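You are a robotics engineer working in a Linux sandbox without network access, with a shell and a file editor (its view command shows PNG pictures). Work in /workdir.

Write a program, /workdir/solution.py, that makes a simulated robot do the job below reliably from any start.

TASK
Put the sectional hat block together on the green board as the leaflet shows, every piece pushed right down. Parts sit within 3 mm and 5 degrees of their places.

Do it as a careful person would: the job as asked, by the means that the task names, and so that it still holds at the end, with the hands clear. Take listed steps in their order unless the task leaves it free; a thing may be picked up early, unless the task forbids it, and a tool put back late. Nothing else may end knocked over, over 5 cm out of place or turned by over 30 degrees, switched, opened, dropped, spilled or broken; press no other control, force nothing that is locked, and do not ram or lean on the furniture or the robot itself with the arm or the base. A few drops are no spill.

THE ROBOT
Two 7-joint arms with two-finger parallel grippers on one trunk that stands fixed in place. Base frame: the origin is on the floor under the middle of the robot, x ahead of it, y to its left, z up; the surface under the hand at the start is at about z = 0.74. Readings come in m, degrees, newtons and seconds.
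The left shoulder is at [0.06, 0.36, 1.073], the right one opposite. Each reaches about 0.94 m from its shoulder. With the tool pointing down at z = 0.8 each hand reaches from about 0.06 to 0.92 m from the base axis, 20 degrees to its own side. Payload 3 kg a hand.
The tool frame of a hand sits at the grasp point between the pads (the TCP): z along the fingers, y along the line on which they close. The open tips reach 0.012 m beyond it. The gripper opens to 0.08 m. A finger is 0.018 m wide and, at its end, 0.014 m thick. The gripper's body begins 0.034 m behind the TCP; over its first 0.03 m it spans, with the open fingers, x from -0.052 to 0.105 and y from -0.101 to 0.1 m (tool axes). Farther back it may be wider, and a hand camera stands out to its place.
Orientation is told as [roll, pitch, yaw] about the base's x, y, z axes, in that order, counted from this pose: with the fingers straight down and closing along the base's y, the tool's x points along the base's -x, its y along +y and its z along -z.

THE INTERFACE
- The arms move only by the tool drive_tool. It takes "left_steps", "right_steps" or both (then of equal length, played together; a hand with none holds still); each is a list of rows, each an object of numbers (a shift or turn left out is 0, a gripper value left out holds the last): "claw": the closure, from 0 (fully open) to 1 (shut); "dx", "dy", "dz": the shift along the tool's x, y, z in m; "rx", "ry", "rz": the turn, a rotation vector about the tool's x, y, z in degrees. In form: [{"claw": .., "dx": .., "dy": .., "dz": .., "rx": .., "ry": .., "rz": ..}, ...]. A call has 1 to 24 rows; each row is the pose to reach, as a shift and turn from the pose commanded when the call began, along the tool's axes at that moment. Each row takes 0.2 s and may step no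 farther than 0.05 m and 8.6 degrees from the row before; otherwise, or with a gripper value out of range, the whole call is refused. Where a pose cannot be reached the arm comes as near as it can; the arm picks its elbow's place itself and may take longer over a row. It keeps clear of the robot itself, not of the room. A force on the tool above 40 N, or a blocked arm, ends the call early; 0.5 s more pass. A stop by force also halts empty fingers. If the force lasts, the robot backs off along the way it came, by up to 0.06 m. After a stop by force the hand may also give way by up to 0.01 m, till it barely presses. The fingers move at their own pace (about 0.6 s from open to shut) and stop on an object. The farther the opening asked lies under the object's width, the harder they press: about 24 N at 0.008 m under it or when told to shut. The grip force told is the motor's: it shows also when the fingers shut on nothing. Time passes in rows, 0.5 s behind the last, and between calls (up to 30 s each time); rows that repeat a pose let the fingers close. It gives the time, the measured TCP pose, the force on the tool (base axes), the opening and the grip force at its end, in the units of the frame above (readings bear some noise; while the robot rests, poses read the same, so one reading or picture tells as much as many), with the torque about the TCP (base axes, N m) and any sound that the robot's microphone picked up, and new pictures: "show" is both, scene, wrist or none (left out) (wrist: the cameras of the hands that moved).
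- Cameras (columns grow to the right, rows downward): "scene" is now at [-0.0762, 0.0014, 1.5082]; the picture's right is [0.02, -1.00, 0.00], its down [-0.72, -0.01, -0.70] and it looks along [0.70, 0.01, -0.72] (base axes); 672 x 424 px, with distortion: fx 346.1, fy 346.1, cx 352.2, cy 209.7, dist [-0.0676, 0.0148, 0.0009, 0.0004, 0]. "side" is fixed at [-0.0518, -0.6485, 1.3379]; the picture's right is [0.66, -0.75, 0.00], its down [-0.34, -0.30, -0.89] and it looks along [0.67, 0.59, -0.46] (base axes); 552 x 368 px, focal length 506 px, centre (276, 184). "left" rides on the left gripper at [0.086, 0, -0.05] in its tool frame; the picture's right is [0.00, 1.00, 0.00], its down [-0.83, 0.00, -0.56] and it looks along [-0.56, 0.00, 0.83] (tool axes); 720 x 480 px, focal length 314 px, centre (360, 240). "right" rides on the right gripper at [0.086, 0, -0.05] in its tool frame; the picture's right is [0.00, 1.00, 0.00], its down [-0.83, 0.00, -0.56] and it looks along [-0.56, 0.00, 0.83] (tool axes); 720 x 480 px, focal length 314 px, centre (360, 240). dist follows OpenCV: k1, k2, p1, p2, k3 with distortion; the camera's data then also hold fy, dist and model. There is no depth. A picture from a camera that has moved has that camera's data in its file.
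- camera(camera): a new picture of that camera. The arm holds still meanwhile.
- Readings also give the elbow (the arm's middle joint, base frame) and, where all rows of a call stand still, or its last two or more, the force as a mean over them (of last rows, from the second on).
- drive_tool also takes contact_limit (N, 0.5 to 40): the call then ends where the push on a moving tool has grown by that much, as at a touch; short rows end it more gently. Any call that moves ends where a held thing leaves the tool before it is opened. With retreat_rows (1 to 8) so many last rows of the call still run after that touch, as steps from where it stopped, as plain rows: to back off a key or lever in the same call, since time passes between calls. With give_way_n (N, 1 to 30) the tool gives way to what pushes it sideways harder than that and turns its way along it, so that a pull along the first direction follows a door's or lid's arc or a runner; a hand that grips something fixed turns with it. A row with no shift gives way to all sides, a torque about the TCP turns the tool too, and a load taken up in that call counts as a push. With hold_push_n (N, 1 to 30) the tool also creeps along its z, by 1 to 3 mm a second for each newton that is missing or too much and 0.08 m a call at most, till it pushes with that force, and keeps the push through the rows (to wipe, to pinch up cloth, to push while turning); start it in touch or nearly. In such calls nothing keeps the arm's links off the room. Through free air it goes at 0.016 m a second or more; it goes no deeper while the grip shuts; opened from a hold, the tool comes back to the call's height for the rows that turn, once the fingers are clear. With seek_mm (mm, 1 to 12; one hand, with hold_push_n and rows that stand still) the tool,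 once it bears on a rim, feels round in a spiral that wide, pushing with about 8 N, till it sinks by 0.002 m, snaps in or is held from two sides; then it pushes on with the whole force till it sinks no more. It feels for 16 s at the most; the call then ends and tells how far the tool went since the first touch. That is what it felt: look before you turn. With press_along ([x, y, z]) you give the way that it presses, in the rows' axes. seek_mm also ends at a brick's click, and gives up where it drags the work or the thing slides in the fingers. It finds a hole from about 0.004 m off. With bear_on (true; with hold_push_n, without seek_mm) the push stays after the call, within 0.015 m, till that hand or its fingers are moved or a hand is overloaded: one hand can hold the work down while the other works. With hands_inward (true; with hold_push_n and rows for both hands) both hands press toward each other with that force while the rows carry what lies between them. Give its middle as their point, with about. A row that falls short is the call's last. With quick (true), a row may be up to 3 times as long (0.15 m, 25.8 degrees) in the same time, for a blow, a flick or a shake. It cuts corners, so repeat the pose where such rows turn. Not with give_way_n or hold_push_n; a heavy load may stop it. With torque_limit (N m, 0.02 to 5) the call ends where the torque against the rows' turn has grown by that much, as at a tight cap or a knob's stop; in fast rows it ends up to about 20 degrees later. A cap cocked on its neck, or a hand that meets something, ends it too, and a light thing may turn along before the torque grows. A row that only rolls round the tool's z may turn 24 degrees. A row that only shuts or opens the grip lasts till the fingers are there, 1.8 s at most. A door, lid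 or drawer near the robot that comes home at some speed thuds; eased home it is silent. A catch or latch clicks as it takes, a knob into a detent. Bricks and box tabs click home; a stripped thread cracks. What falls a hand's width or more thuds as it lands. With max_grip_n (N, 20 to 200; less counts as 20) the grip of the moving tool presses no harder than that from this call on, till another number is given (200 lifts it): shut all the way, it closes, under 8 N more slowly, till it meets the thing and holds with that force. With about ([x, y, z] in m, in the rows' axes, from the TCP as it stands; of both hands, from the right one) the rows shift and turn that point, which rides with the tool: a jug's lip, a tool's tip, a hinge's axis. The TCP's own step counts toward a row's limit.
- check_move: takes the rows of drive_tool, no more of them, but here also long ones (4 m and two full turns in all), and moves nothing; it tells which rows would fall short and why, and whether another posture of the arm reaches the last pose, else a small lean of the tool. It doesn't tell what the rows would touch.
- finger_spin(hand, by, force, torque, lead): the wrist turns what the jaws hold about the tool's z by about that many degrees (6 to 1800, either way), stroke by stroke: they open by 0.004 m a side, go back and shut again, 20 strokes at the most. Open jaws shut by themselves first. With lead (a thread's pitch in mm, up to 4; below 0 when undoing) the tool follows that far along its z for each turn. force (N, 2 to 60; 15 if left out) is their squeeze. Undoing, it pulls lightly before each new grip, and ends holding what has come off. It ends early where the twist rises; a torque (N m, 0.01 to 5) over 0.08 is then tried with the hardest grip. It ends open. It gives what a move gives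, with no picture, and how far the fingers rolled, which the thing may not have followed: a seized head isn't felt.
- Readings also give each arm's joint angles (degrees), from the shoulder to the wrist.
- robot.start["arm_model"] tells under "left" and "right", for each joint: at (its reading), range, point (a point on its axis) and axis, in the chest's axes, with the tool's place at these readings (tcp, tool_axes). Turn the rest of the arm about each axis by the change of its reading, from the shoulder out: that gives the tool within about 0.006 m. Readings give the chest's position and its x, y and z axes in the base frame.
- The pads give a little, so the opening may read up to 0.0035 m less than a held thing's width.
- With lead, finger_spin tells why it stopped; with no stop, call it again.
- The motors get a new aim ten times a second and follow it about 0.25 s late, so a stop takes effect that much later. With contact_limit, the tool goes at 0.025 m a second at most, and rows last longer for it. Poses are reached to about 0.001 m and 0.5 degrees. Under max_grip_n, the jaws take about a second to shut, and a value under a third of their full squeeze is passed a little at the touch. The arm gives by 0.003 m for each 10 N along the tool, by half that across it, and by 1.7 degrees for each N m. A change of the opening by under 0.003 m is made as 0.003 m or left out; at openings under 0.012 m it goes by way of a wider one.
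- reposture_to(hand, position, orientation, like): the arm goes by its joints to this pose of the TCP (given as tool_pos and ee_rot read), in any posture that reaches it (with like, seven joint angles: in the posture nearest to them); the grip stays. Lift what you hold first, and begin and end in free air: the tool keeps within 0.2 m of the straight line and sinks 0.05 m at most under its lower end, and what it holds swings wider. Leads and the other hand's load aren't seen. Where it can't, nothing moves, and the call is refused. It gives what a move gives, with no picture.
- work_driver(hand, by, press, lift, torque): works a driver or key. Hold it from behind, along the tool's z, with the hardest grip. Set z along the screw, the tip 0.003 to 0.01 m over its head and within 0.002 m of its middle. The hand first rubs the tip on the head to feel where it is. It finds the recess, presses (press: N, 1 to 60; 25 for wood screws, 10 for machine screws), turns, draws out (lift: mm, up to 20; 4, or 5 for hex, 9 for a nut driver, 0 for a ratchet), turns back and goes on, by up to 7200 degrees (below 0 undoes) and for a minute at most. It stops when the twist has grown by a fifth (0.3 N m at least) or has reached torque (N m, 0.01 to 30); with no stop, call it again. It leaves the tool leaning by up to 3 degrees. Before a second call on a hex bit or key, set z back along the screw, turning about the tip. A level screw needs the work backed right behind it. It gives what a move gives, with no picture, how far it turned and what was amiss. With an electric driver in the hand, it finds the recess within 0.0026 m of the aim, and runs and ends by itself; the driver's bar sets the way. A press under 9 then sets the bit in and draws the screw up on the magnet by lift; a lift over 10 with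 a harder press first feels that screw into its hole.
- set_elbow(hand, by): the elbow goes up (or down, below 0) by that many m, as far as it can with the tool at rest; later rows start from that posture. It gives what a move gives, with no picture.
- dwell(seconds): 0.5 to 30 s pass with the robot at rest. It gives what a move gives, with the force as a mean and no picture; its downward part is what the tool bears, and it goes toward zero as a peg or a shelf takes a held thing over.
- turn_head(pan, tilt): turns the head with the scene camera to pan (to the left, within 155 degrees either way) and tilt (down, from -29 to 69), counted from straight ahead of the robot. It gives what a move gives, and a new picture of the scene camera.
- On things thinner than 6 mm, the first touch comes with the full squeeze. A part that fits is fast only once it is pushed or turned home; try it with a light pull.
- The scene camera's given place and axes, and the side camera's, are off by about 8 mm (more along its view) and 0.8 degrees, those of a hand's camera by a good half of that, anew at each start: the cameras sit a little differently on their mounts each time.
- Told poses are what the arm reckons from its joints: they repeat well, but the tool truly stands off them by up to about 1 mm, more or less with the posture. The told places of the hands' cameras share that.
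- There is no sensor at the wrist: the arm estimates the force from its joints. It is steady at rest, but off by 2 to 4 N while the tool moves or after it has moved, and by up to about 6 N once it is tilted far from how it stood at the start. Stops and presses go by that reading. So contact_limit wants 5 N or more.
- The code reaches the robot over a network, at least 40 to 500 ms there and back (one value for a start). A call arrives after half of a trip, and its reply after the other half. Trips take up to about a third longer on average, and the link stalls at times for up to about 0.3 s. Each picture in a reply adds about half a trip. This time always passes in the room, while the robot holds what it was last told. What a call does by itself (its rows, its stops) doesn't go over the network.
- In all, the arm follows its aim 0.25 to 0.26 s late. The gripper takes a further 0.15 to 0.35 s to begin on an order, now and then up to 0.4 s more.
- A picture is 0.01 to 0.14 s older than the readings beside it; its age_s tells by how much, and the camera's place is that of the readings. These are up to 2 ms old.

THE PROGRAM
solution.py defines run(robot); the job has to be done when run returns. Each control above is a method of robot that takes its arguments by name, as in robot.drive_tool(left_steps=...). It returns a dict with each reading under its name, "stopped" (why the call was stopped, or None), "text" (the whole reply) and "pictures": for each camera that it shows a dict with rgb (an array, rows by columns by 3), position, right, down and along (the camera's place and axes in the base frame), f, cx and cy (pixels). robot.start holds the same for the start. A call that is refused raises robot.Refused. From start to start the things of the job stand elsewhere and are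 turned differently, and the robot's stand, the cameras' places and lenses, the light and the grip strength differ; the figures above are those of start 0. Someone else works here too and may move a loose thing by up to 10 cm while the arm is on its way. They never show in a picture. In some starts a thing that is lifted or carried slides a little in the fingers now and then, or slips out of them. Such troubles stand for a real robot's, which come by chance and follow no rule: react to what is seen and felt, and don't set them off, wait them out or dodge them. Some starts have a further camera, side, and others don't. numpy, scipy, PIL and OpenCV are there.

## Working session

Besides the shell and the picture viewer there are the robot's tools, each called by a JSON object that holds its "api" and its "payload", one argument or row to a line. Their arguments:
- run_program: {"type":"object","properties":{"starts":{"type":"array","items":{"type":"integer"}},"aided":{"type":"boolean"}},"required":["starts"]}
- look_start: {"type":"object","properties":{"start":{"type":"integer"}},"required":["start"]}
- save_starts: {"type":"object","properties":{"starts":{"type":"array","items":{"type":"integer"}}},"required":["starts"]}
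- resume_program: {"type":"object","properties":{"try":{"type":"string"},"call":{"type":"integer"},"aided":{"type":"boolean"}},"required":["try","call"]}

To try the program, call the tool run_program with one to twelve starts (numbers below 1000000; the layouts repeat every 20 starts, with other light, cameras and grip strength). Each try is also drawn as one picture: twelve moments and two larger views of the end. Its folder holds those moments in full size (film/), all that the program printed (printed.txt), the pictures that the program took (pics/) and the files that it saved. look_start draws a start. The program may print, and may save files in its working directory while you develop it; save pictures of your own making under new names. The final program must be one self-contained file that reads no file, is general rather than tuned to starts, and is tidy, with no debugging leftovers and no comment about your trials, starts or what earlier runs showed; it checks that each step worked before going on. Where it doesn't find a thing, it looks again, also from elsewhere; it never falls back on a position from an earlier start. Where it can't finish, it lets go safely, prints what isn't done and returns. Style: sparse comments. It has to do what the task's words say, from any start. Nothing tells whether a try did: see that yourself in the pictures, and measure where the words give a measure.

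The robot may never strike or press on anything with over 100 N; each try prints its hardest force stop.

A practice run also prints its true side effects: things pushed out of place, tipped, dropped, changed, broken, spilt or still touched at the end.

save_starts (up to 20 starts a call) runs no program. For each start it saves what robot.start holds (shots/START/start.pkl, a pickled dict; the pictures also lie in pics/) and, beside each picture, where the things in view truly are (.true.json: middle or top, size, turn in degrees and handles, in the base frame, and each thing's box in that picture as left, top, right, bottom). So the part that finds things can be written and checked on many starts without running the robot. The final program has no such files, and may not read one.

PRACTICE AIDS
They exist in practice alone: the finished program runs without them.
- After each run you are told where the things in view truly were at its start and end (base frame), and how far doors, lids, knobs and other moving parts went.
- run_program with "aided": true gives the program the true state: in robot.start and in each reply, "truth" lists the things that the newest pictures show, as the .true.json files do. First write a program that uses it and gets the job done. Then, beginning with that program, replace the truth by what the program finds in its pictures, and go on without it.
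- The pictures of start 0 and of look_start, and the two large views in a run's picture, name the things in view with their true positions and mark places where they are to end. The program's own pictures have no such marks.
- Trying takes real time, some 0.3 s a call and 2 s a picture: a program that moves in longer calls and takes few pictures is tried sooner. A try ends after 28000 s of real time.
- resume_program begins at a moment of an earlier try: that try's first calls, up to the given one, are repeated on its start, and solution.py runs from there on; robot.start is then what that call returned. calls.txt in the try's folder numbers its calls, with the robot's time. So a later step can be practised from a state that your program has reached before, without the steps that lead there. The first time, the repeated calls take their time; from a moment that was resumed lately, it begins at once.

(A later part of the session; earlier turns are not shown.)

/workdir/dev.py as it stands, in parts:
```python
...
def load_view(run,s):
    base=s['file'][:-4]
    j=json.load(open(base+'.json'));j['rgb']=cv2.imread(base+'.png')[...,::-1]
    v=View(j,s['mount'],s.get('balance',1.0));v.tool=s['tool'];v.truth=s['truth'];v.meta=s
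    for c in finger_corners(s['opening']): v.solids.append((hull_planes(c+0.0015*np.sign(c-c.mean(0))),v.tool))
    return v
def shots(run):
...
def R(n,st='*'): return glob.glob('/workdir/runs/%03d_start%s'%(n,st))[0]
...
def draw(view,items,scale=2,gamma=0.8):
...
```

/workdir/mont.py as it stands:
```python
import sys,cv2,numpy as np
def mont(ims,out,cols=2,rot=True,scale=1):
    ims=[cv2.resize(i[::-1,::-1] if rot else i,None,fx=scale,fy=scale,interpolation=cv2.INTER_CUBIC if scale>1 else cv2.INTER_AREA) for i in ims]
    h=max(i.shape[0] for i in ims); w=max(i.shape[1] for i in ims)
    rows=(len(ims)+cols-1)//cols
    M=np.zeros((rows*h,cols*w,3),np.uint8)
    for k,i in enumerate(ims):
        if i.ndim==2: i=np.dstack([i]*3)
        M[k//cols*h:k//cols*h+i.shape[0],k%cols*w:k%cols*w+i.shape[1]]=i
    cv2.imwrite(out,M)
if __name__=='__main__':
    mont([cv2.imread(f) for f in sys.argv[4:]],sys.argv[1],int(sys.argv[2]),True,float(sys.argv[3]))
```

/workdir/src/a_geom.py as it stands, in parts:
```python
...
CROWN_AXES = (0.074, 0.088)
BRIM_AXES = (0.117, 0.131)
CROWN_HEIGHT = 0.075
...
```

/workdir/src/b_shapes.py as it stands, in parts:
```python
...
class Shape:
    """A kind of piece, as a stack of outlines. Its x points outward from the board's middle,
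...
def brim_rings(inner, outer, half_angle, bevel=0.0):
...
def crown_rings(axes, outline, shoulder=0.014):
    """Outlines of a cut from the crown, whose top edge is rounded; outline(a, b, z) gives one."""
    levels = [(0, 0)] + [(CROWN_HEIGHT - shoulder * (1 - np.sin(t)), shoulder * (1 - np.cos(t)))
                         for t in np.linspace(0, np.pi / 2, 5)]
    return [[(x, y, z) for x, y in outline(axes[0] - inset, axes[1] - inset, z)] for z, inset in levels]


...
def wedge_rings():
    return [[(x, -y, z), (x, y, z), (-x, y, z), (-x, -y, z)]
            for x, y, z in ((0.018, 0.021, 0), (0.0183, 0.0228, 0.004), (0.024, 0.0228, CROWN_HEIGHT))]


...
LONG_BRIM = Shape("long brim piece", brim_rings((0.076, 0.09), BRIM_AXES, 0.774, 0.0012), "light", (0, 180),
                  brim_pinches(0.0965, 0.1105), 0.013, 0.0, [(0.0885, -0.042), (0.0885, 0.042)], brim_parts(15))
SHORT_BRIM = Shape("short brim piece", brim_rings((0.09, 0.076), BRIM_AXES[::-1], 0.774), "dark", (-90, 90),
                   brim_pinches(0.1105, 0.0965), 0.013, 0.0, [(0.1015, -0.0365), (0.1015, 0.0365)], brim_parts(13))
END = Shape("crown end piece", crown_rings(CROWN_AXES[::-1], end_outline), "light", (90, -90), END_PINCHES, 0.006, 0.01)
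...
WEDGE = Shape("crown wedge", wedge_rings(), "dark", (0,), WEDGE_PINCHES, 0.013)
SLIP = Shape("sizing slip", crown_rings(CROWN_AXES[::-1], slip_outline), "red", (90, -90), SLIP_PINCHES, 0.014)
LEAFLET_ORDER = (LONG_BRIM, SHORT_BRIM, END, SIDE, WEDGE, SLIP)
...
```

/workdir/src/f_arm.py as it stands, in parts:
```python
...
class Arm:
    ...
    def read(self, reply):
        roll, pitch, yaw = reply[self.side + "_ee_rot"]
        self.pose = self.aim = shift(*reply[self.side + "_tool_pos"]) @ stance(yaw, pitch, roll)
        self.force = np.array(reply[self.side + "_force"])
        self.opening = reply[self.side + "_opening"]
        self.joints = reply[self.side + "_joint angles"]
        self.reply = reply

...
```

```bash
cd /workdir && cat src/h_job.py; cat aid.py; cat aid_survey.py; cat dbg.py; cat dev.py
```

```text
class Job:
    def __init__(self, robot):
        self.robot = robot
        self.arms = [Arm(robot, "left"), Arm(robot, "right")]
        self.board = None
        self.pieces = []
        self.fixtures = []

    def relief(self, without=None):
        return Relief(self.board, [p for p in self.pieces if p is not without], self.fixtures)

    def solids(self, without=None):
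        return [solid for p in self.pieces if p is not without for solid in p.solids()]

    def use(self, arm):
        """Clears the way for one arm."""
        for other in self.arms:
            if other is not arm or (other.is_twisted() and not other.load):
                other.park(self.relief())

    def look_around(self, arm, target, distance, wishes):
        self.use(arm)
        relief, views = self.relief(), []
        for yaw, pitch in wishes:
            pose = arm.viewpoint(relief, target, distance, yaw * arm.sign, pitch)
            if pose is not None:
                arm.travel(relief, pose, 0.08)
                views.append(arm.look())
        return views

    def find_board(self):
        for arm in self.arms:
            arm.go(shift(z=max(0, 1.04 - arm.pose[2, 3])) @ arm.pose)
            arm.go(arm.rest)
        score, self.board = search_board(View(self.robot.camera(camera="scene")["pictures"]["scene"]), (0.35, -0.4), (0.9, 0.4))
        for arm in self.arms:
            views = self.look_around(arm, self.board[:3, 3], 0.3, [(0, 0)])
            _, self.board = search_board(views[0], self.board[:2, 3] - 0.08, self.board[:2, 3] + 0.08)
            views += self.look_around(arm, self.board[:3, 3], 0.25, [(0, -15), (-75, 10), (-150, 12)])
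            arm.mount, arm.board, share = calibrate(views, self.board)
            self.board, arm.balance = arm.board, table_tint(views, arm.board)
            log(arm.side, mm(untwist(arm.mount)), fmt(arm.board), share)
            self.survey(arm)

    def survey(self, arm):
        views = []
        for aside, wishes in ((0.28, [(-150, 15), (-75, 15), (0, 15)]), (0.44, [(45, 5), (-30, 20), (-105, 15)])):
            views += self.look_around(arm, self.board[:3, 3] + [-0.05, aside * arm.sign, 0.03], 0.32, wishes)
        self.detect(views, arm)

    def plan_seating(self, piece, pose, seat, relief, bare):
        """The cheapest way for one hand to take the piece from the pose straight to the seat."""
        shape, plans = piece.shape, []
        for arm in self.arms:
            taking = pick_costs(arm, relief, shape, pose)
            for flip in (0, 180) if shape is WEDGE else (0,):
                goal = seat_pose(arm.board, shape, seat + flip)
                cost = taking + place_costs(arm, bare, shape, goal, shape.drop)
                plans.append(Plan(cost.min(), arm, piece, cost.argmin(), goal, seat))
        return min(plans, key=lambda plan: plan.cost)

    def free_spots(self, shape, relief):
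        """Poses on the bare table in which the piece has room around it."""
        reach = np.linalg.norm(shape.corners[:, :2], axis=1).max() + 0.02
        disc = plane_grid((-reach, -reach), (reach + 0.001, reach + 0.001), 0.001, 0.008).reshape(-1, 3)
        disc = disc[np.linalg.norm(disc[:, :2], axis=1) <= reach]
        spots = [shift(x, y, TABLE_Z) for x in np.arange(0.36, 0.7, 0.02) for y in np.arange(-0.4, 0.41, 0.04)]
        spots = [spot for spot in spots if relief.clearance(spot, disc) > 0]
        wishes = [self.board[:3, 3] + [-0.22, y, 0] for y in (0, -0.15, 0.15)]
        return [min(spots, key=lambda spot: np.linalg.norm(spot[:3, 3] - wish)) @ turn(z=yaw)
                for wish in wishes if spots for yaw in range(0, 360, 30)]

    def plan_detour(self, piece, seats, relief, bare):
        """The cheapest way to set the piece down where a new grip takes it to one of the seats."""
        shape, plans = piece.shape, [Plan(np.inf, *[None] * 5)]
        taking = [pick_costs(arm, relief, shape, piece.pose) for arm in self.arms]
        placing = [np.min([place_costs(arm, bare, shape, seat_pose(arm.board, shape, seat), shape.drop)
                           for seat in seats], 0) for arm in self.arms]
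        for spot in self.free_spots(shape, bare):
            there = [pick_costs(arm, bare, shape, spot) for arm in self.arms]
            onward = np.add(there, placing).min()
            for arm, cost in zip(self.arms, np.add(taking, there) - shape.costs):
                plans.append(Plan(cost.min() + onward + 5, arm, piece, cost.argmin(), spot, None))
        return min(plans, key=lambda plan: plan.cost)

    def plan(self, shape):
        loose = [p for p in self.pieces if p.shape is shape and p.seat is None]
        seats = [s for s in shape.seats if all(p.shape is not shape or p.seat != s for p in self.pieces)]
        relief, plans = self.relief(), {}
        for piece in loose:
            bare = self.relief(piece)
            for seat in seats:
                plan = self.plan_seating(piece, piece.pose, seat, relief, bare)
                if plan.cost > 5 and shape is not SLIP:
                    plan = min(plan, self.plan_detour(piece, [seat], relief, bare), key=lambda p: p.cost)
                plans[piece, seat] = plan
        pairings = [[plans[pair] for pair in zip(loose, order)] for order in permutations(seats)]
        pairing = min(pairings, key=lambda pairing: sum(min(plan.cost, 50) for plan in pairing))
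        plan = min(pairing, key=lambda plan: plan.cost, default=None)
        if plan is None or np.isinf(plan.cost):
            raise Trouble(f"no {shape.name} is where a hand can take it")
        return plan

    def pick(self, arm, piece, grasp):
        shape, width = piece.shape, piece.shape.widths[grasp]
        tool, others = shape.grasps[grasp], self.solids(piece)
        self.use(arm)
        relief = self.relief()
        above = 0.01 - relief.clearance(piece.pose @ tool, hand_points(np.array([0, 0.03, 0.06, 0.08]))).min()
        arm.travel(relief, shift(z=above + 0.08) @ piece.pose @ tool, 0.08)
        views = [arm.look()]
        arm.go(shift(z=above + 0.005) @ piece.pose @ tool)
        views.append(arm.look())
        pose, support = fit_piece(shape, piece.pose, views, [0.01, 0.01, 0.0004, 0.1, 0.1, 5], (0.005, 0.003, 0.0015, 0.001), others)
        log("  pre", mm(untwist(inverse(piece.pose) @ pose)), round(support, 2))
        self.confirm(piece, pose, support, views)
        piece.pose = pose
        arm.go(shift(z=above) @ pose @ tool, opening=width + 0.012)
        arm.grip(width + 0.012)
        arm.go(pose @ tool, 0.005, contact_limit=12)
        arm.grip(0)
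        if abs(arm.opening - width) > 0.003:
            raise Trouble(f"the fingers did not close on the {shape.name}")
        view = arm.look()
        pose, support = fit_piece(shape, pose, [view], [0.003, 0.003, 0.0003, 0.5, 0.5, 3], (0.003, 0.002, 0.001, 0.001), others)
        log("  shut", mm(untwist(inverse(piece.pose) @ pose)), round(support, 2), arm.opening)
        arm.load = Load(piece, inverse(view.tool) @ pose, arm.opening)

    def seated(self):
        return [p for p in self.pieces if p.seat is not None]

    def refit_load(self, plan):
        """Looks how the piece sits in the fingers now; returns its goal as the same picture shows it."""
        arm = plan.arm
        piece, held, width = arm.load
        view = arm.look()
        pose, support = fit_piece(piece.shape, view.tool @ held, [view], [0.003] * 3 + [3] * 3, (0.004, 0.002, 0.001, 0.001))
        if support < 0.6 or not is_near(pose, view.tool @ held, 0.002, 3):
            pose, support = self.search_load(view, piece.shape, held)
        log("  held", mm(untwist(inverse(view.tool @ held) @ pose)), round(support, 2), arm.opening)
        arm.load = Load(piece, inverse(view.tool) @ pose, width)
        if plan.seat is None:
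            return plan.goal
        board, support = fit_board(arm.board, [view], [0.002] * 3 + [0.15, 0.15, 0.4], (0.003, 0.002, 0.001),
                                   self.seated(), Piece(piece.shape, pose).solids())
        log("  board", mm(untwist(inverse(arm.board) @ board)), round(support, 2))
        return board @ inverse(arm.board) @ plan.goal if support > 0.3 else plan.goal

    def search_load(self, view, shape, held):
        """Finds a piece that has slid or swung between the pads."""
        fits = []
        for x, z, angle in product((-0.008, 0, 0.008), (0, 0.008), range(-24, 25, 8)):
            guess = view.tool @ shift(x, 0, z) @ turn(y=angle) @ held
            fits.append(fit_piece(shape, guess, [view], [0.004] * 3 + [4] * 3, (0.005, 0.003, 0.002, 0.001)))
        return max(fits, key=lambda found: found[1])

    def lower(self, plan, relief, above):
        """Lines the piece up by sight and lowers it; tells whether it went down."""
        arm, shape = plan.arm, plan.piece.shape
        inward = shape.inward if plan.seat is not None else 0.0
        for _ in range(3):
            goal = self.refit_load(plan)
            grip = inverse(arm.load.held)
            hover = goal @ shift(-inward, 0, above) @ grip
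            aligned = arm.is_at(hover, 0.003, 2.5)
            arm.go(hover)
            if aligned:
                break
        early = release_height(relief, goal @ grip, arm.load.width)
        if shape is SLIP:
            way = min((slip_way(goal, rock, early) for rock in (-1, 1)), key=lambda way: arm.strain(way @ grip).sum())
            arm.go(way[0] @ grip, 0.01)
        else:
            stops = [(-inward, 0, above)] + [(-inward, 0, 0.0195), (0, 0, 0.0195)] * (inward > 0) + [(0, 0, early or -0.001)]
            way = [goal @ shift(*point) for point in polyline(stops, 24)]
        arm.drive([pose @ grip for pose in way], contact_limit=15)
        error = untwist(inverse(goal) @ arm.pose @ arm.load.held)
        log("  down early %.1f" % (early * 1e3), mm(error), st(arm))
        return error[2] < min(early + 0.004, shape.drop + 0.003)

    def deliver(self, plan):
        arm, piece, goal, shape = plan.arm, plan.piece, plan.goal, plan.piece.shape
        relief = self.relief(piece)
        above = 0.01 - relief.clearance(goal, shape.points)
        if plan.seat is not None and shape is WEDGE:
            above = CROWN_HEIGHT + 0.008
        tool = goal @ inverse(arm.load.held)
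        above = max(above, release_height(relief, tool, arm.load.width) + 0.01)
        arm.travel(relief, goal @ shift(-shape.inward * (plan.seat is not None), 0, above) @ inverse(arm.load.held))
        for _ in range(3):
            if self.lower(plan, relief, above):
                break
            arm.rise(above + goal[2, 3] - (arm.pose @ arm.load.held)[2, 3])
        else:
            raise Trouble(f"the {shape.name} did not go down")
        width, arm.load = arm.load.width, None
        arm.grip(width + {WEDGE: 0.0012, SLIP: 0.003}.get(shape, 0.008))
        if shape is WEDGE and plan.seat is None:
            arm.grip(width + 0.008)
        piece.pose, piece.seat = goal, plan.seat
        arm.rise(max(0.012 + goal[2, 3] + shape.height - arm.pose[2, 3] + 0.012, 0.01))

    def press(self, arm, piece):
        """Pushes the piece down with the closed fingertips; tells how far it still stands proud."""
        shape = piece.shape
        x = {LONG_BRIM: 0.0945, SHORT_BRIM: 0.1085, END: 0.052, SIDE: 0.044}.get(shape, shape.radius)
        spot = arm.board @ turn(z=piece.seat) @ shift(x, 0, shape.height)
        yaw, relief = arm.angles(arm.pose)[0], self.relief()
        offsets = np.array(list(product(range(-180, 180, 15), range(-36, 37, 6))))
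        tools = np.array([shift(*spot[:3, 3]) @ shift(z=0.009 * abs(np.sin(np.radians(b)))) @ stance(yaw + a, b)
                          @ shift(z=-0.012) for a, b in offsets])
        cost = ((offsets / [120, 12]) ** 2).sum(1) + arm.strain(tools)
        cost[relief.clearance(tools, HAND_POINTS[HAND_POINTS[:, 2] < 0]) < 0.003] = np.inf
        if np.isinf(cost.min()):
            raise Trouble(f"the {shape.name} is out of reach")
        tool = tools[cost.argmin()]
        arm.travel(relief, shift(z=0.022) @ tool)
        arm.grip(0)
        arm.move(shift(z=-0.003) @ tool, 0.004, contact_limit=15)
        proud = arm.pose[2, 3] - tool[2, 3]
        log("  press", offsets[cost.argmin()], round(proud * 1e3, 1), st(arm))
        if proud > 0.002:
            arm.drive([arm.aim] * 15, hold_push_n=25)
            proud = arm.pose[2, 3] - tool[2, 3]
            log("  push", round(proud * 1e3, 1), st(arm))
        arm.rise(0.025)
        return proud

    def build(self):
        self.find_board()
        for shape in LEAFLET_ORDER:
            troubles = 0
            while sum(p.shape is shape and p.seat is not None for p in self.pieces) < len(shape.seats):
                try:
                    plan = self.plan(shape)
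                    self.describe(plan)
                    self.pick(plan.arm, plan.piece, plan.grasp)
                    self.deliver(plan)
                    if plan.seat is not None:
                        self.press(plan.arm, plan.piece)
                        self.inspect(plan.arm, plan.piece)
                except Trouble as trouble:
                    troubles += 1
                    log("TROUBLE", trouble)
                    if not self.recover(trouble) or troubles > 3:
                        return
        self.use(None)
def detect(self,views,arm):
    T={}
    for v in views:
        for t in v.truth:
            if t['name'] in SH: T[t['name'],tuple(t['centre'])]=t
            if t['name']=='slip holder': self.fixtures=[(box_corners((-.031,.031),(-.045,.045),(0,.022)),flat_pose(*t['centre'][:2],.74,t['yaw']))]
    for t in T.values():
        p=truth_pose(t)
        if t['tilt']>3: log('tilted',t['name'],t['centre'],t['yaw'],t['tilt']);continue
        if not any(np.linalg.norm(q.pose[:3,3]-p[:3,3])<.01 for q in self.pieces): self.pieces.append(Piece(SH[t['name']],p))
Job.detect=detect
def confirm(self,piece,pose,support,views):
    T=[t for t in views[-1].truth+views[0].truth if t['name']==piece.shape.name]
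    d=min([np.linalg.norm(truth_pose(t)[:3,3]-pose[:3,3]) for t in T],default=1)
    if d>.004:
        log('moved; truth',[(t['centre'],t['yaw'],t['tilt']) for t in T],[(t['centre'],t['yaw'],t['tilt']) for t in views[0].truth if t['name']==piece.shape.name]);raise Trouble('moved')
Job.confirm=confirm
def inspect(self,arm,piece):
    v=self.look_around(arm,piece.pose[:3,3]+[0,0,piece.shape.height],.17,[(arm.angles(arm.pose)[0]*arm.sign,10)])[0]
    for t in v.truth:
        if t['name']==piece.shape.name and np.linalg.norm(truth_pose(t)[:3,3]-piece.pose[:3,3])<.03:
            log('  truth',mm(untwist(inverse(piece.pose)@truth_pose(t))),t['tilt'])
Job.inspect=inspect
def recover(self,trouble):
    for arm in self.arms:
        if arm.load: arm.rise(.03);arm.look();return False
    for arm in self.arms:
        if not arm.is_at(arm.rest,.02,10): arm.look();arm.grip(.08);arm.rise(.08);arm.look()
    self.pieces=[p for p in self.pieces if p.seat is not None]
    for arm in self.arms:
        self.detect(self.look_around(arm,self.board[:3,3],.3,[(0,10),(-90,10)]),arm);self.survey(arm)
    return True
Job.recover=recover
def run(robot):
    t=time.process_time()
    try:
        JOB.append(Job(Proxy(robot)));JOB[0].build()
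    finally:
        pickle.dump(SHOTS,open('shots.pkl','wb'));log('cpu',time.process_time()-t)

def build(self): self.find_board();self.use(None)
Job.build=build


import pickle, time
OFF={'long brim piece':90,'short brim piece':0,'crown end piece':0,'crown side piece':90,'crown wedge':90,'sizing slip':0}
SH={s.name:s for s in LEAFLET_ORDER}
def truth_pose(t): return flat_pose(t['centre'][0],t['centre'][1],t['foot_top_z'][0],t['yaw']+OFF[t['name']])
def fmt(p):
    u=untwist(inverse(flat_pose(*p[:3,3],yaw_of(p)))@p)
    return '(%.1f %.1f %.1f) yaw %.1f tilt %.1f %.1f'%(*(p[:3,3]*1000),yaw_of(p),u[3],u[4])
def mm(u): return np.round(np.array(u)*[1e3,1e3,1e3,1,1,1],1).tolist()
SHOTS=[];CALLS=[0];JL=open('joints.txt','w')
LOG=open('log.txt','w')
def log(*a): print('[%d]'%CALLS[0],*a,file=LOG,flush=True)
class Proxy:
    def __init__(s,robot): s.r=robot;s.start=robot.start;s.Refused=robot.Refused;s.last=None
    def __getattr__(s,name):
        def f(**kw):
            CALLS[0]+=1;s.last=getattr(s.r,name)(**kw)
            for side in ('left','right'):
                if side+'_steps' in kw or kw.get('hand')==side:
                    JL.write('%d %s %s %s %s %s el %s\n'%(CALLS[0],name[:5],side[0],[round(x*1e3) for x in s.last[side+'_tool_pos']],[round(x) for x in s.last[side+'_ee_rot']],[round(x) for x in s.last[side+'_joint angles']],[round(x*1e3) for x in s.last[side+'_elbow']]));JL.flush()
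                    for l in s.last['text'].split('\n'):
                        if l.startswith(side+' hand'): log('   short:',l[:200])
            if s.last['stopped']: log('   stop:',s.last['stopped'][:150])
            snd=[l for l in s.last['text'].split('\n') if not l.startswith(('left','right','chest','head','time','stop','taken'))]
            if snd: log('   text:',str(snd)[:300])
            return s.last
        return f
def st(arm):
    r=arm.reply
    return 'F %s open %.1f t %.0f'%(r[arm.side+'_force'],arm.opening*1000,r['time_s'])
_look=Arm.look
def look(arm):
    import sys
    v=_look(arm);v.truth=arm.robot.last.get('truth');f=sys._getframe(1)
    tag=f.f_code.co_name
    if tag=='look_around': tag=f.f_back.f_code.co_name
    SHOTS.append(dict(call=CALLS[0],tag=tag,side=arm.side,mount=arm.mount,balance=arm.balance,tool=v.tool,opening=arm.opening,truth=v.truth,board=arm.board,
       load=arm.load and (arm.load.piece.shape.name,arm.load.held),pieces=[(p.shape.name,p.pose,p.seat) for p in JOB[0].pieces]))
    return v
Arm.look=look
JOB=[]
def describe(self,plan):
    G=plan.piece.shape.grasps[plan.grasp];r,p,y=Rotation.from_matrix((G@TOOL_DOWN)[:3,:3]).as_euler('xyz',degrees=True)
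    log('==',plan.piece.shape.name,'seat',plan.seat,plan.arm.side,'cost %.1f'%plan.cost,'G',(G[:3,3]*1e3).round().tolist(),'yaw %.0f pitch %.0f'%(y,p),'from',fmt(plan.piece.pose)[:32])
Job.describe=describe
_go=Arm.go
def go(arm,goal,*a,**k):
    try: _go(arm,goal,*a,**k)
    except Trouble:
        log('   go failed: at',(arm.pose[:3,3]*1e3).round().tolist(),arm.angles(arm.pose).round().tolist(),'goal',(goal[:3,3]*1e3).round().tolist(),arm.angles(goal).round().tolist(),'strain',arm.strain(arm.pose).round(1),arm.strain(goal).round(1),arm.reply[arm.side+'_joint angles']);raise
Arm.go=go
import glob,pickle,time,json
exec(''.join(open(f).read() for f in sorted(glob.glob('/workdir/src/*.py'))))
exec(open('/workdir/dbg.py').read())
from mont import mont
def load_view(run,s):
    base=s['file'][:-4]
    j=json.load(open(base+'.json'));j['rgb']=cv2.imread(base+'.png')[...,::-1]
    v=View(j,s['mount'],s.get('balance',1.0));v.tool=s['tool'];v.truth=s['truth'];v.meta=s
    for c in finger_corners(s['opening']): v.solids.append((hull_planes(c+0.0015*np.sign(c-c.mean(0))),v.tool))
    return v
def shots(run):
    S=pickle.load(open(run+'/shots.pkl','rb'))
    F=[f for f in glob.glob(run+'/pics/*.png') if f.endswith(('left.png','right.png')) and '/000_' not in f]
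    F.sort(key=lambda f:int(f.split('/')[-1].split('_')[0]))
    for s,f in zip(S,F[len(F)-len(S):] if len(F)>len(S) else F): s['file']=f
    S=[s for s in S if 'file' in s]
    if 'balance' not in S[0]:
        for side in ('left','right'):
            b=[q['board'] for q in S if q['side']==side and q['board'] is not None]
            if not b: continue
            bal=table_tint([load_view(0,s) for s in S if s['side']==side and s['tag']=='find_board'],b[0])
            for s in S:
                if s['side']==side: s['balance']=bal
    return S
def R(n,st='*'): return glob.glob('/workdir/runs/%03d_start%s'%(n,st))[0]
def log(*a): print(*a)
def draw(view,items,scale=2,gamma=0.8):
    im=(255*(view.rgb[...,::-1]/255)**gamma).astype(np.uint8)
    im=cv2.resize(im,None,fx=scale,fy=scale,interpolation=cv2.INTER_CUBIC)
    for shape,pose in items:
        if shape is None: P=apply(pose,LINE_POINTS)
        elif isinstance(shape,np.ndarray): P=apply(pose,shape)
        else: P=apply(pose,shape.points[vis(shape,apply(inverse(pose),view.pose[:3,3]))])
        for u in (view.project(P)+.5)*scale-.5:
            cv2.circle(im,tuple(np.round(u*16).astype(int)),12,(255,255,0),-1,cv2.LINE_AA,4)
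    return im
def all_truth(S):
    T={}
    for s in S:
        for t in s['truth'] or []:
            if t['name'] in SH and not any(t['name']==u['name'] and np.linalg.norm(np.subtract(t['centre'],u['centre']))<.01 for u in T.values()): T[len(T)]=t
    return [Piece(SH[t['name']],truth_pose(t)) for t in T.values()]
def label_image(v,pieces):
    L=np.full(v.rgb.shape[:2],255,np.uint8)
    for k in np.argsort([-np.linalg.norm(p.pose[:3,3]-v.pose[:3,3]) for p in pieces]):
        p=pieces[k]
        if ((p.pose[:3,3]-v.pose[:3,3])@v.pose[:3,2])<.05: continue
        for part in (brim_parts(p.shape.rings.shape[1]//2) if len(p.shape.solids)>1 else [slice(None)]):
            px=v.project(apply(p.pose,p.shape.rings[:,part].reshape(-1,3)))
            cv2.fillConvexPoly(L,cv2.convexHull(px.round().astype(np.int32)),int(k))
    for c in finger_corners(v.meta['opening']):
        px=v.project(apply(v.tool,c+.003*np.sign(c-c.mean(0))));cv2.fillConvexPoly(L,cv2.convexHull(px.round().astype(np.int32)),254)
    return L

def vis(shape,eye):
    r=shape.visible(eye);return r[0] if isinstance(r,tuple) else r
```

View /workdir/start0/pics/000_scene.png

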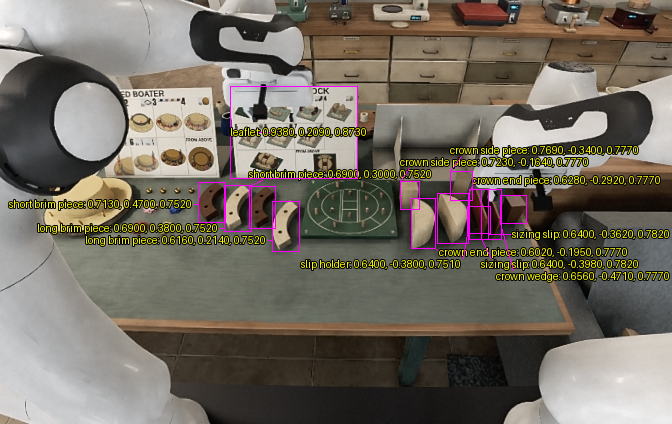

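```bash
cd /workdir && cat t10.py show.py mont.py t5.py; ls runs; ls runs/014_start1 runs/015_start20 runs/015_start20/pics; cat runs/014_start1/log.txt 2>/dev/null | head -120 || true
```

```text
exec(open('dev.py').read())
# model parameter fit from pick close-ups
import sys
from scipy.optimize import minimize
G={}
for r in sorted(glob.glob('runs/014_*'))+[R(13)]:
    S=shots(r)
    for k,s in enumerate(S):
        if s['tag']=='pick' and k+1<len(S) and S[k+1]['tag']=='refit_load':
            name,held=S[k+1]['load'];v=load_view(0,s);pose=v.tool@held
            others=[x for a,b,c in s['pieces'] if np.linalg.norm(b[:3,3]-pose[:3,3])>.02 for x in Piece(SH[a],b).solids() if np.linalg.norm(b[:3,3]-pose[:3,3])<.2]
            G.setdefault(name,[]).append((pose,[load_view(0,S[k-2]),load_view(0,S[k-1])],v,others))
def score(shape,name,ref):
    out=[]
    for pose,pre,shut,others in G[name][:10]:
        p0=pose@shift(shape.radius-ref.radius)
        p0=flat_pose(*p0[:2,3],.745 if name=='sizing slip' else .74,yaw_of(p0))
        for V,re in ((pre[1:],(.004,.002,.001)),([shut],(.002,.001,.001))):
            out.append(fit_piece(shape,p0,V,[.003,.003,.0005,.2,.2,3],re,others)[1])
    return np.mean(out)
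def mk(ref,rings,holes=(),parts=None): return Shape(ref.name,rings,ref.wood,ref.seats,[Pinch(0,0,0,.04,.02,0)],0,0,holes,parts)
M={'long':(LONG_BRIM,[76,90,117,131,77.4,1.2,88.5,42],lambda x:(brim_rings(x[:2],x[2:4],x[4]*10,x[5]),[(x[6],-x[7]),(x[6],x[7])],brim_parts(15))),
 'short':(SHORT_BRIM,[90,76,131,117,77.4,101.5,36.5],lambda x:(brim_rings(x[:2],x[2:4],x[4]*10),[(x[5],-x[6]),(x[5],x[6])],brim_parts(13))),
 'wedge':(WEDGE,[18,21,4,22.8,24,75],lambda x:([[(a,-b,z),(a,b,z),(-a,b,z),(-a,-b,z)] for a,b,z in ((x[0],x[1],0),(x[0]+(x[4]-x[0])*x[2]/x[5],x[3],x[2]),(x[4],x[3],x[5]))],)),
 'end':(END,[88,74,30,14],lambda x:(crown_rings(x[:2],lambda a,b,z:arc(a,b,np.arccos(x[2]/a),17),x[3]),)),
 'side':(SIDE,[74,18.5,24.5,22.9,14],lambda x:(crown_rings((x[0],.088),lambda a,b,z:[(x[1]+(x[2]-x[1])*z/.075,-x[3])]+arc(a,b,np.arcsin(x[3]/b),5)+[(x[1]+(x[2]-x[1])*z/.075,x[3])],x[4]),)),
 'slip':(SLIP,[74,23.5,29.5,14],lambda x:(crown_rings((.088,x[0]),lambda a,b,z:[(u,sd*b*np.sqrt(1-(u/a)**2)) for u,sd in ((x[1],-1),(x[2],-1),(x[2],1),(x[1],1))],x[3]),))}
for key in sys.argv[1:]:
    ref,x,f=M[key];x=np.array(x,float);F=lambda x:score(mk(ref,*f(x/1000)),ref.name,ref)
    best=F(x);print(key,len(G[ref.name]),round(best,3))
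    for step in (.5,.25,.25):
        for i in range(len(x)):
            for d in (step,-step):
                moved=False
                while True:
                    y=x.copy();y[i]+=d;v=F(y)
                    if v<=best+.0005: break
                    x,best,moved=y,v,True
                if moved: break
        print(' ',x,round(best,3),flush=True)
exec(open('/workdir/dev.py').read())
import sys
# show.py RUN START call... (prefix o for overlays, e.g. o120)
S=shots(R(int(sys.argv[1]),sys.argv[2]));ims=[]
for a in sys.argv[3:]:
    for s in S:
        if s['call']==int(a.lstrip('o')):
            v=load_view(0,s);it=[]
            if a[0]=='o':
                if s['load']: it.append((SH[s['load'][0]],v.tool@s['load'][1]))
                else: it+=[(SH[a],b) for a,b,c in s['pieces']]
            ims.append(draw(v,it,1.25 if len(sys.argv)<8 else .85))
            if v.truth and s['load']:
                p=v.tool@s['load'][1];print(a,fmt(p),[(t['centre'],t['yaw'],t['tilt'],t['foot_top_z']) for t in v.truth if t['name']==s['load'][0] and np.linalg.norm(np.array(t['centre'])-p[:3,3])<.1])
mont(ims,'/workdir/tmp/m.png',2 if len(ims)<5 else 3,True,1)
import sys,cv2,numpy as np
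def mont(ims,out,cols=2,rot=True,scale=1):
    ims=[cv2.resize(i[::-1,::-1] if rot else i,None,fx=scale,fy=scale,interpolation=cv2.INTER_CUBIC if scale>1 else cv2.INTER_AREA) for i in ims]
    h=max(i.shape[0] for i in ims); w=max(i.shape[1] for i in ims)
    rows=(len(ims)+cols-1)//cols
    M=np.zeros((rows*h,cols*w,3),np.uint8)
    for k,i in enumerate(ims):
        if i.ndim==2: i=np.dstack([i]*3)
        M[k//cols*h:k//cols*h+i.shape[0],k%cols*w:k%cols*w+i.shape[1]]=i
    cv2.imwrite(out,M)
if __name__=='__main__':
    mont([cv2.imread(f) for f in sys.argv[4:]],sys.argv[1],int(sys.argv[2]),True,float(sys.argv[3]))
exec(open('dev.py').read())
import sys
for n in map(int,sys.argv[1:]):
  S=shots(R(n))
  for side in ('left','right'):
    V=[load_view(n,s) for s in S if s['tag']=='find_board' and s['side']==side]
    b=[s['board'] for s in S if s['side']==side][-1]
    m,b,sh=calibrate(V,b);print(side,mm(untwist(m)),fmt(b),round(sh,2))
  for s in S:
    if s['tag']!='refit_load': continue
    v=load_view(n,s);shape=SH[s['load'][0]]
    t0=time.time()
    p,su=fit_piece(shape,v.tool@s['load'][1],[v],[.003]*3+[3]*3,(.004,.002,.001,.001))
    seated=[Piece(SH[a],b,c) for a,b,c in s['pieces'] if c is not None]
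    b,sb=fit_board(s['board'],[v],[.002,.002,.002,.15,.15,.4],(.003,.002,.001),seated,Piece(shape,p).solids())
    T=[t for t in v.truth if t['name']==shape.name];T=min(T,key=lambda t:np.linalg.norm(truth_pose(t)[:3,3]-p[:3,3]))
    print(s['call'],shape.name,s['side'],'board',fmt(b),round(sb,2),'piece-truth',((p[:3,3]-truth_pose(T)[:3,3])*1e3).round(1),'t %.1f'%(time.time()-t0))
002_start0
003_start0
004_start1
005_start1
006_start1
007_start1
008_start1
009_start15
010_start15
011_start1
012_start1
013_start1
014_start1
014_start2
014_start3
014_start4
014_start5
014_start6
015_start20
015_start22
015_start24
015_start26
015_start27
015_start29
015_start30
015_start33
015_start34
015_start35
015_start37
015_start39
runs/014_start1:
calls.txt
film
film.png
joints.txt
pics
printed.txt
shots.pkl
solution.py

runs/015_start20:
calls.txt
film
film.png
joints.txt
log.txt
pics
printed.txt
shots.pkl
solution.py

runs/015_start20/pics:
000_left.json
000_left.png
000_right.json
000_right.png
000_scene.json
000_scene.png
000_side.json
000_side.png
006_scene.json
006_scene.png
009_left.json
009_left.png
011_left.json
011_left.png
014_left.json
014_left.png
016_left.json
016_left.png
019_left.json
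019_left.png
021_left.json
021_left.png
024_left.json
024_left.png
026_left.json
026_left.png
029_left.json
029_left.png
031_left.json
031_left.png
036_right.json
036_right.png
038_right.json
038_right.png
041_right.json
041_right.png
044_right.json
044_right.png
047_right.json
047_right.png
049_right.json
049_right.png
052_right.json
052_right.png
054_right.json
054_right.png
057_right.json
057_right.png
059_right.json
059_right.png
```

```bash
cd /workdir && python - <<'E'
import re
s=open('src/b_shapes.py').read()
s=s.replace("((0.018, 0.021, 0), (0.0183, 0.0228, 0.004), (0.024, 0.0228, CROWN_HEIGHT))","((0.0182, 0.02, 0), (0.0186, 0.0228, 0.005), (0.024, 0.0228, CROWN_HEIGHT - 0.0003))")
s=s.replace("brim_rings((0.09, 0.076), BRIM_AXES[::-1], 0.774)","brim_rings((0.0903, 0.076), (0.131, 0.1167), 0.774)")
s=s.replace("[(0.1015, -0.0365), (0.1015, 0.0365)]","[(0.1013, -0.0363), (0.1013, 0.0363)]")
s=s.replace("[(0.0885, -0.042), (0.0885, 0.042)]","[(0.0886, -0.0417), (0.0886, 0.0417)]")
s=s.replace('SLIP = Shape("sizing slip", crown_rings(CROWN_AXES[::-1], slip_outline)','SLIP = Shape("sizing slip", crown_rings((0.088, 0.0735), slip_outline)')
open('src/b_shapes.py','w').write(s)
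E
cat > t11.py <<'E'
exec(open('dev.py').read())
import sys
S=shots(R(15,sys.argv[1]))
side=sys.argv[2]
V=[load_view(0,s) for s in S if s['tag']=='survey' and s['side']==side]
mont([draw(v,[],.8) for v in V],'tmp/m.png',3,True,1)
E
python t11.py 20 right; cat runs/015_start20/log.txt
```

```text
[13] left [-3.8, 2.3, -2.7, -0.4, -0.3, 0.0] (691.8 20.9 757.9) yaw 0.4 tilt 0.0 0.0 0.9985937
[34]    short: right hand out of reach, approached as far as the arm can: row 1
[35] right [-5.1, 3.6, -7.0, -0.1, 0.1, 0.1] (691.3 19.9 757.9) yaw -0.1 tilt 0.0 0.0 0.99858356
[48] cpu 2.7126566000000003
```

View /workdir/tmp/m.png

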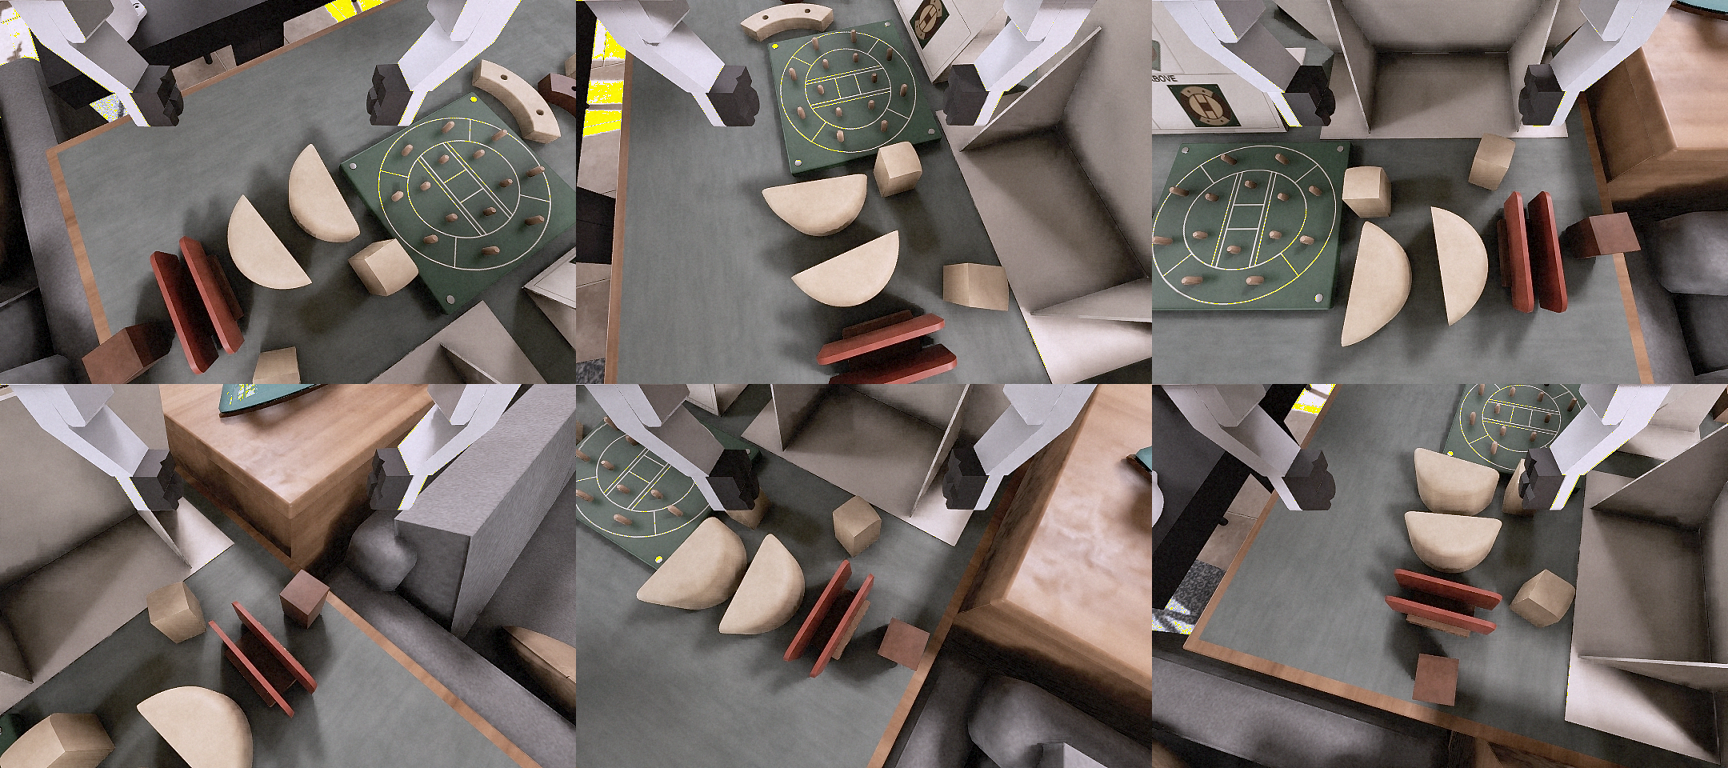

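```bash
cd /workdir && sed -i 's/im=(255\*(view.rgb\[...,::-1\]\/255)\*\*gamma)/im=(255*np.clip(view.rgb[...,::-1]\/255,0,1)**gamma)/' dev.py && python - <<'E'
exec(open('dev.py').read())
S=shots(R(14,2))
for s in S:
    if s['tag']=='refit_load':
        for t in s['truth']: print(t)
        break
E
cat runs/014_start3/printed.txt | head -90
```

```text
{'name': 'long brim piece', 'centre': [0.632, 0.058, 0.752], 'size': [0.183, 0.062, 0.024], 'yaw': 0.0, 'tilt': 0, 'foot_top_z': [0.74, 0.764]}
{'name': 'short brim piece', 'centre': [0.685, 0.138, 0.752], 'size': [0.066, 0.163, 0.024], 'yaw': 90.0, 'tilt': 0, 'foot_top_z': [0.74, 0.764]}
{'name': 'crown end piece', 'centre': [0.559, -0.337, 0.777], 'size': [0.058, 0.139, 0.075], 'yaw': -91.0, 'tilt': 0, 'foot_top_z': [0.74, 0.815]}
{'name': 'crown side piece', 'centre': [0.695, -0.323, 0.777], 'size': [0.046, 0.054, 0.075], 'yaw': -86.0, 'tilt': 0, 'foot_top_z': [0.74, 0.815]}
{'name': 'sizing slip', 'centre': [0.594, -0.535, 0.782], 'size': [0.006, 0.143, 0.075], 'yaw': -111.0, 'tilt': 0, 'foot_top_z': [0.745, 0.82]}
{'name': 'long brim piece', 'centre': [0.557, -0.131, 0.781], 'size': [0.183, 0.062, 0.024], 'yaw': 90.0, 'tilt': 0, 'foot_top_z': [0.769, 0.793]}
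{'name': 'short brim piece', 'centre': [0.613, 0.324, 0.752], 'size': [0.066, 0.163, 0.024], 'yaw': 84.0, 'tilt': 0, 'foot_top_z': [0.74, 0.764]}
{'name': 'crown end piece', 'centre': [0.584, -0.433, 0.777], 'size': [0.058, 0.139, 0.075], 'yaw': -77.0, 'tilt': 0, 'foot_top_z': [0.74, 0.815]}
{'name': 'crown side piece', 'centre': [0.717, -0.595, 0.777], 'size': [0.046, 0.054, 0.075], 'yaw': -153.0, 'tilt': 0, 'foot_top_z': [0.74, 0.815]}
{'name': 'sizing slip', 'centre': [0.582, -0.569, 0.782], 'size': [0.006, 0.143, 0.075], 'yaw': -111.0, 'tilt': 0, 'foot_top_z': [0.745, 0.82]}
{'name': 'crown wedge', 'centre': [0.702, -0.425, 0.777], 'size': [0.046, 0.048, 0.075], 'yaw': -100.0, 'tilt': 0, 'foot_top_z': [0.74, 0.815]}
{'name': 'slip holder', 'centre': [0.588, -0.552, 0.751], 'size': [0.062, 0.09, 0.022], 'yaw': -111.0, 'tilt': 0, 'foot_top_z': [0.74, 0.762]}
{'name': 'leaflet', 'centre': [0.883, 0.085, 0.873], 'size': [0.42, 0.193, 0.265], 'yaw': -90.0, 'tilt': 0, 'foot_top_z': [0.74, 1.005]}
{'name': 'leaflet', 'centre': [0.876, -0.42, 0.873], 'size': [0.42, 0.193, 0.265], 'yaw': 90.0, 'tilt': 0, 'foot_top_z': [0.74, 1.005]}
[13]    short: left hand out of reach, approached as far as the arm can: row 1
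[14] left [-0.1, 2.1, 1.9, -0.4, 0.1, 0.1] (692.0 20.2 757.9) yaw -0.1 tilt 0.0 0.0 0.99856114
[31]    short: right hand out of reach, approached as far as the arm can: row 1
[32] right [0.9, 1.6, -4.9, -0.0, -0.1, 0.0] (692.3 19.6 758.0) yaw 0.3 tilt 0.0 0.0 0.9982993
[40] == long brim piece seat 180 left cost 0.0 G [11.0, 0.0, 16.0] yaw 90 pitch 0 from (690.0 220.0 740.0) yaw 90.0 til
[46]   pre [0.3, 0.9, -0.9, -0.1, 0.0, -0.3] 0.79
[51]   shut [0.2, 0.5, 0.1, -0.3, -0.0, -0.2] 0.82 0.041
[55]   held [0.1, -0.1, 0.2, -0.5, -1.3, 0.4] 0.71 0.041
[55]   board [0.3, -0.9, 0.0, 0.1, 0.0, 0.0] 0.91
[57]   down early 0.0 [-0.9, -0.3, 0.8, -0.2, 0.2, 0.2] F [1.8, -0.8, 3.8] open 41.0 t 105
[62]   press [0 0] 0.3 F [-4.5, 2.3, 10.0] open 0.0 t 113
[65]   truth [-0.7, 0.4, 0.1, 0.0, 0.0, 0.1] 0
[65] == long brim piece seat 0 left cost 4.3 G [3.0, 44.0, 19.0] yaw -70 pitch -24 from (690.0 380.0 740.0) yaw 90.0 til
[67]    short: left hand out of reach, approached as far as the arm can: row 1
[70]   pre [0.7, -1.1, -0.3, 0.0, 0.0, -0.2] 0.75
[75]   shut [-0.2, -0.4, 0.4, -0.2, 0.2, -1.4] 0.61 0.0396
[78]    short: left hand out of reach, approached as far as the arm can: row 1
[80]   held [-0.2, -0.9, 1.7, -2.8, -0.7, -0.5] 0.63 0.0396
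[80]   board [-0.2, -0.6, 0.3, 0.0, 0.0, -0.2] 0.74
[82]   held [0.2, 0.2, -0.1, 0.1, -0.0, 0.2] 0.64 0.0396
[82]   board [-0.3, -0.6, 0.2, 0.0, 0.0, -0.2] 0.78
[84]   down early 0.0 [-0.6, -0.2, 0.2, -0.2, 0.1, -0.2] F [-4.2, -2.8, 3.8] open 39.6 t 142
[90]   press [ 15 -12] 0.4 F [-4.3, 0.0, 8.3] open 0.0 t 152
[93]   truth [-0.6, -0.0, 0.1, 0.0, 0.0, 1.1] 0
[93] == short brim piece seat 90 left cost 2.1 G [12.0, 10.0, 26.0] yaw -83 pitch -6 from (673.0 469.0 740.0) yaw 94.0 til
[97]   pre [0.8, -1.1, -0.4, 0.0, 0.0, -0.1] 0.79
[102]   shut [1.4, 0.1, 0.0, 0.1, 0.1, -0.1] 0.81 0.0396
[104]    short: left hand out of reach, approached as far as the arm can: row 1
[106]   held [0.2, -0.0, -0.1, 0.1, -0.3, 0.2] 0.77 0.0396
[106]   board [0.5, 0.4, 0.4, 0.0, 0.3, -0.2] 0.78
[108]    stop: stopped in row 7 (left hand): the force on the tool changed by as much as was asked; the commanded pose now lies on the row's line, as far along as th
[108]   down early 0.0 [-0.1, -0.5, 20.3, -0.5, 0.6, 0.1] F [-1.9, -0.4, 1.7] open 39.6 t 183
[110]   held [-0.2, -0.5, 0.5, -1.5, 0.7, -0.2] 0.77 0.0396
[110]   board [0.2, 0.4, 0.4, 0.0, 0.3, -0.3] 0.78
[112]   down early 0.0 [-0.5, 0.3, -0.6, 0.3, -0.2, -0.1] F [-1.5, -1.4, 2.2] open 39.6 t 187
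[117]   press [0 0] 0.4 F [-4.4, 0.8, 7.7] open 0.0 t 195
[120]   truth [-0.9, 0.2, 0.1, 0.0, 0.0, -0.9] 0
[120] == short brim piece seat -90 left cost 2.1 G [12.0, 9.0, 26.0] yaw -83 pitch 6 from (690.0 300.0 740.0) yaw 90.0 til
[124]   pre [0.5, -0.7, -0.5, 0.0, 0.0, -0.1] 0.78
[129]   shut [1.4, -0.3, -0.2, 0.2, 0.1, 0.3] 0.79 0.04
[133]   held [-0.1, 0.3, 0.1, 0.1, 0.3, 0.2] 0.72 0.04
[133]   board [-0.3, -0.1, 0.5, -0.0, -0.1, 0.0] 0.61
[135]   down early 0.0 [0.0, 0.0, 0.1, 0.2, -0.1, 0.1] F [0.9, -0.1, 2.9] open 40.0 t 222
[140]   press [0 0] 0.3 F [-4.5, 2.3, 10.4] open 0.0 t 229
[144]   truth [-0.5, 0.3, 0.1, 0.0, 0.0, 0.1] 0
[144] == crown end piece seat 90 left cost 0.0 G [0.0, 0.0, 52.0] yaw 90 pitch 0 from (600.0 -159.0 740.0) yaw 129.0 t
[148]   pre [0.1, 0.0, 0.2, -0.0, -0.1, -0.2] 0.83
[153]   shut [0.3, 0.5, -0.2, -0.1, -0.1, -0.3] 0.83 0.058
[156]    short: left hand out of reach, approached as far as the arm can: row 1
[157]   held [0.0, -0.2, -0.2, -0.2, -0.1, 0.0] 0.91 0.058
[157]   board [-1.2, -0.7, -1.3, 0.3, -0.1, -0.1] 0.65
[159]   down early 0.0 [0.1, -0.8, 1.4, -0.1, 0.0, -0.1] F [-0.6, 1.5, 4.4] open 58.0 t 254
[164]   press [0 0] 0.5 F [-3.6, 1.6, 8.0] open 0.0 t 263
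[167]   truth [-1.2, 0.1, 0.1, 0.0, 0.0, 0.1] 0
[167] == crown end piece seat -90 right cost 0.0 G [0.0, 0.0, 52.0] yaw 90 pitch 0 from (621.0 -289.0 740.0) yaw -80.0 t
[173]   pre [0.5, -0.4, 0.4, 0.0, -0.0, 0.5] 0.91
[178]   shut [0.5, -0.5, -0.7, 0.1, 0.0, -0.0] 0.88 0.058
[181]   held [0.2, -0.2, -0.1, -0.1, -0.1, -0.1] 0.93 0.058
[181]   board [-0.2, 0.2, -0.9, -0.0, -0.1, 0.1] 0.66
[183]    stop: stopped in row 13 (right hand): the force on the tool changed by as much as was asked; the commanded pose now lies on the row's line, as far along as 
[183]   down early 0.0 [0.1, 0.0, 11.7, -0.0, -0.0, -0.2] F [0.4, -0.4, -2.6] open 58.0 t 295
[185]   held [-0.0, -0.1, -0.1, -0.1, 0.0, 0.0] 0.93 0.058
[185]   board [-0.1, 0.2, -1.3, -0.1, -0.1, 0.1] 0.64
[187]   held [0.1, 0.0, 0.0, 0.0, -0.0, -0.0] 0.93 0.058
[187]   board [-0.1, 0.2, -1.2, -0.0, -0.1, 0.1] 0.66
[189]   down early 0.0 [0.4, -0.4, 1.4, -0.1, -0.0, 0.2] F [-4.0, -3.1, 2.5] open 58.0 t 302
[194]   press [0 0] 0.1 F [-1.2, -4.0, 5.1] open 0.0 t 311
[197]   truth [-0.4, -0.6, -0.0, 0.0, 0.0, -0.3] 0
[197] == crown side piece seat 180 right cost 0.0 G [2.0, 0.0, 52.0] yaw -90 pitch 0 from (755.0 -279.0 740.0) yaw 120.0 t
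[201]   pre [-1.2, 1.1, 0.1, -0.0, 0.0, 0.5] 0.88
[206]   shut [-0.4, -0.1, -0.2, -0.2, 0.2, -0.3] 0.92 0.0515
[211]   held [-0.1, 0.4, -0.4, 0.6, 0.0, 0.1] 0.55 0.0515
[211]   board [0.6, 0.0, -0.5, -0.1, -0.2, -0.2] 0.6
[213]   down early 0.0 [0.1, -0.2, 0.6, -0.1, -0.0, 0.2] F [-0.8, -2.7, 3.1] open 51.5 t 340
[218]   press [0 0] 0.2 F [1.6, -0.8, 5.2] open 0.0 t 349
[221]   truth [1.0, -0.6, -0.0, 0.0, 0.0, -0.3] 0
[221] == crown side piece seat 0 right cost 0.1 G [2.0, -0.0, 53.0] yaw 90 pitch -6 from (750.0 -198.0 740.0) yaw 5.0 til
[225]   pre [-0.2, -1.0, 0.1, 0.1, -0.0, 0.8] 0.93
[230]   shut [0.3, 0.3, -0.2, -0.1, -0.2, 0.4] 0.9 0.0515
[234]   held [-0.6, 0.3, 0.4, 0.6, 0.4, 1.2] 0.51 0.0515
[234]   board [-0.4, -0.1, -0.5, -0.2, 0.2, 0.3] 0.75
[236]   down early 0.0 [-0.0, 0.3, 1.5, 0.2, -0.1, -0.1] F [-0.5, -2.4, 4.5] open 51.5 t 375
[241]   press [0 0] 0.3 F [-1.2, -1.6, 5.4] open 0.0 t 384
[244]   truth [0.5, 0.1, -0.0, 0.0, 0.0, -1.3] 0
[244] == crown wedge seat 0 right cost 2.2 G [0.0, 0.0, 77.0] yaw 180 pitch 0 from (766.0 -420.0 740.0) yaw -177.0 
[248]   pre [-1.0, 0.3, -1.1, -0.0, 0.0, 0.5] 0.88
[253]   shut [-0.7, 1.0, 0.1, -0.1, 0.4, 0.0] 0.91 0.045
[257]    short: right hand out of reach, approached as far as the arm can: row 1
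[258]   held [-0.1, -0.0, 0.0, -0.0, 0.2, 0.1] 0.82 0.045
[258]   board [-0.1, -0.1, -1.4, 0.1, 0.0, 0.1] 0.65
```

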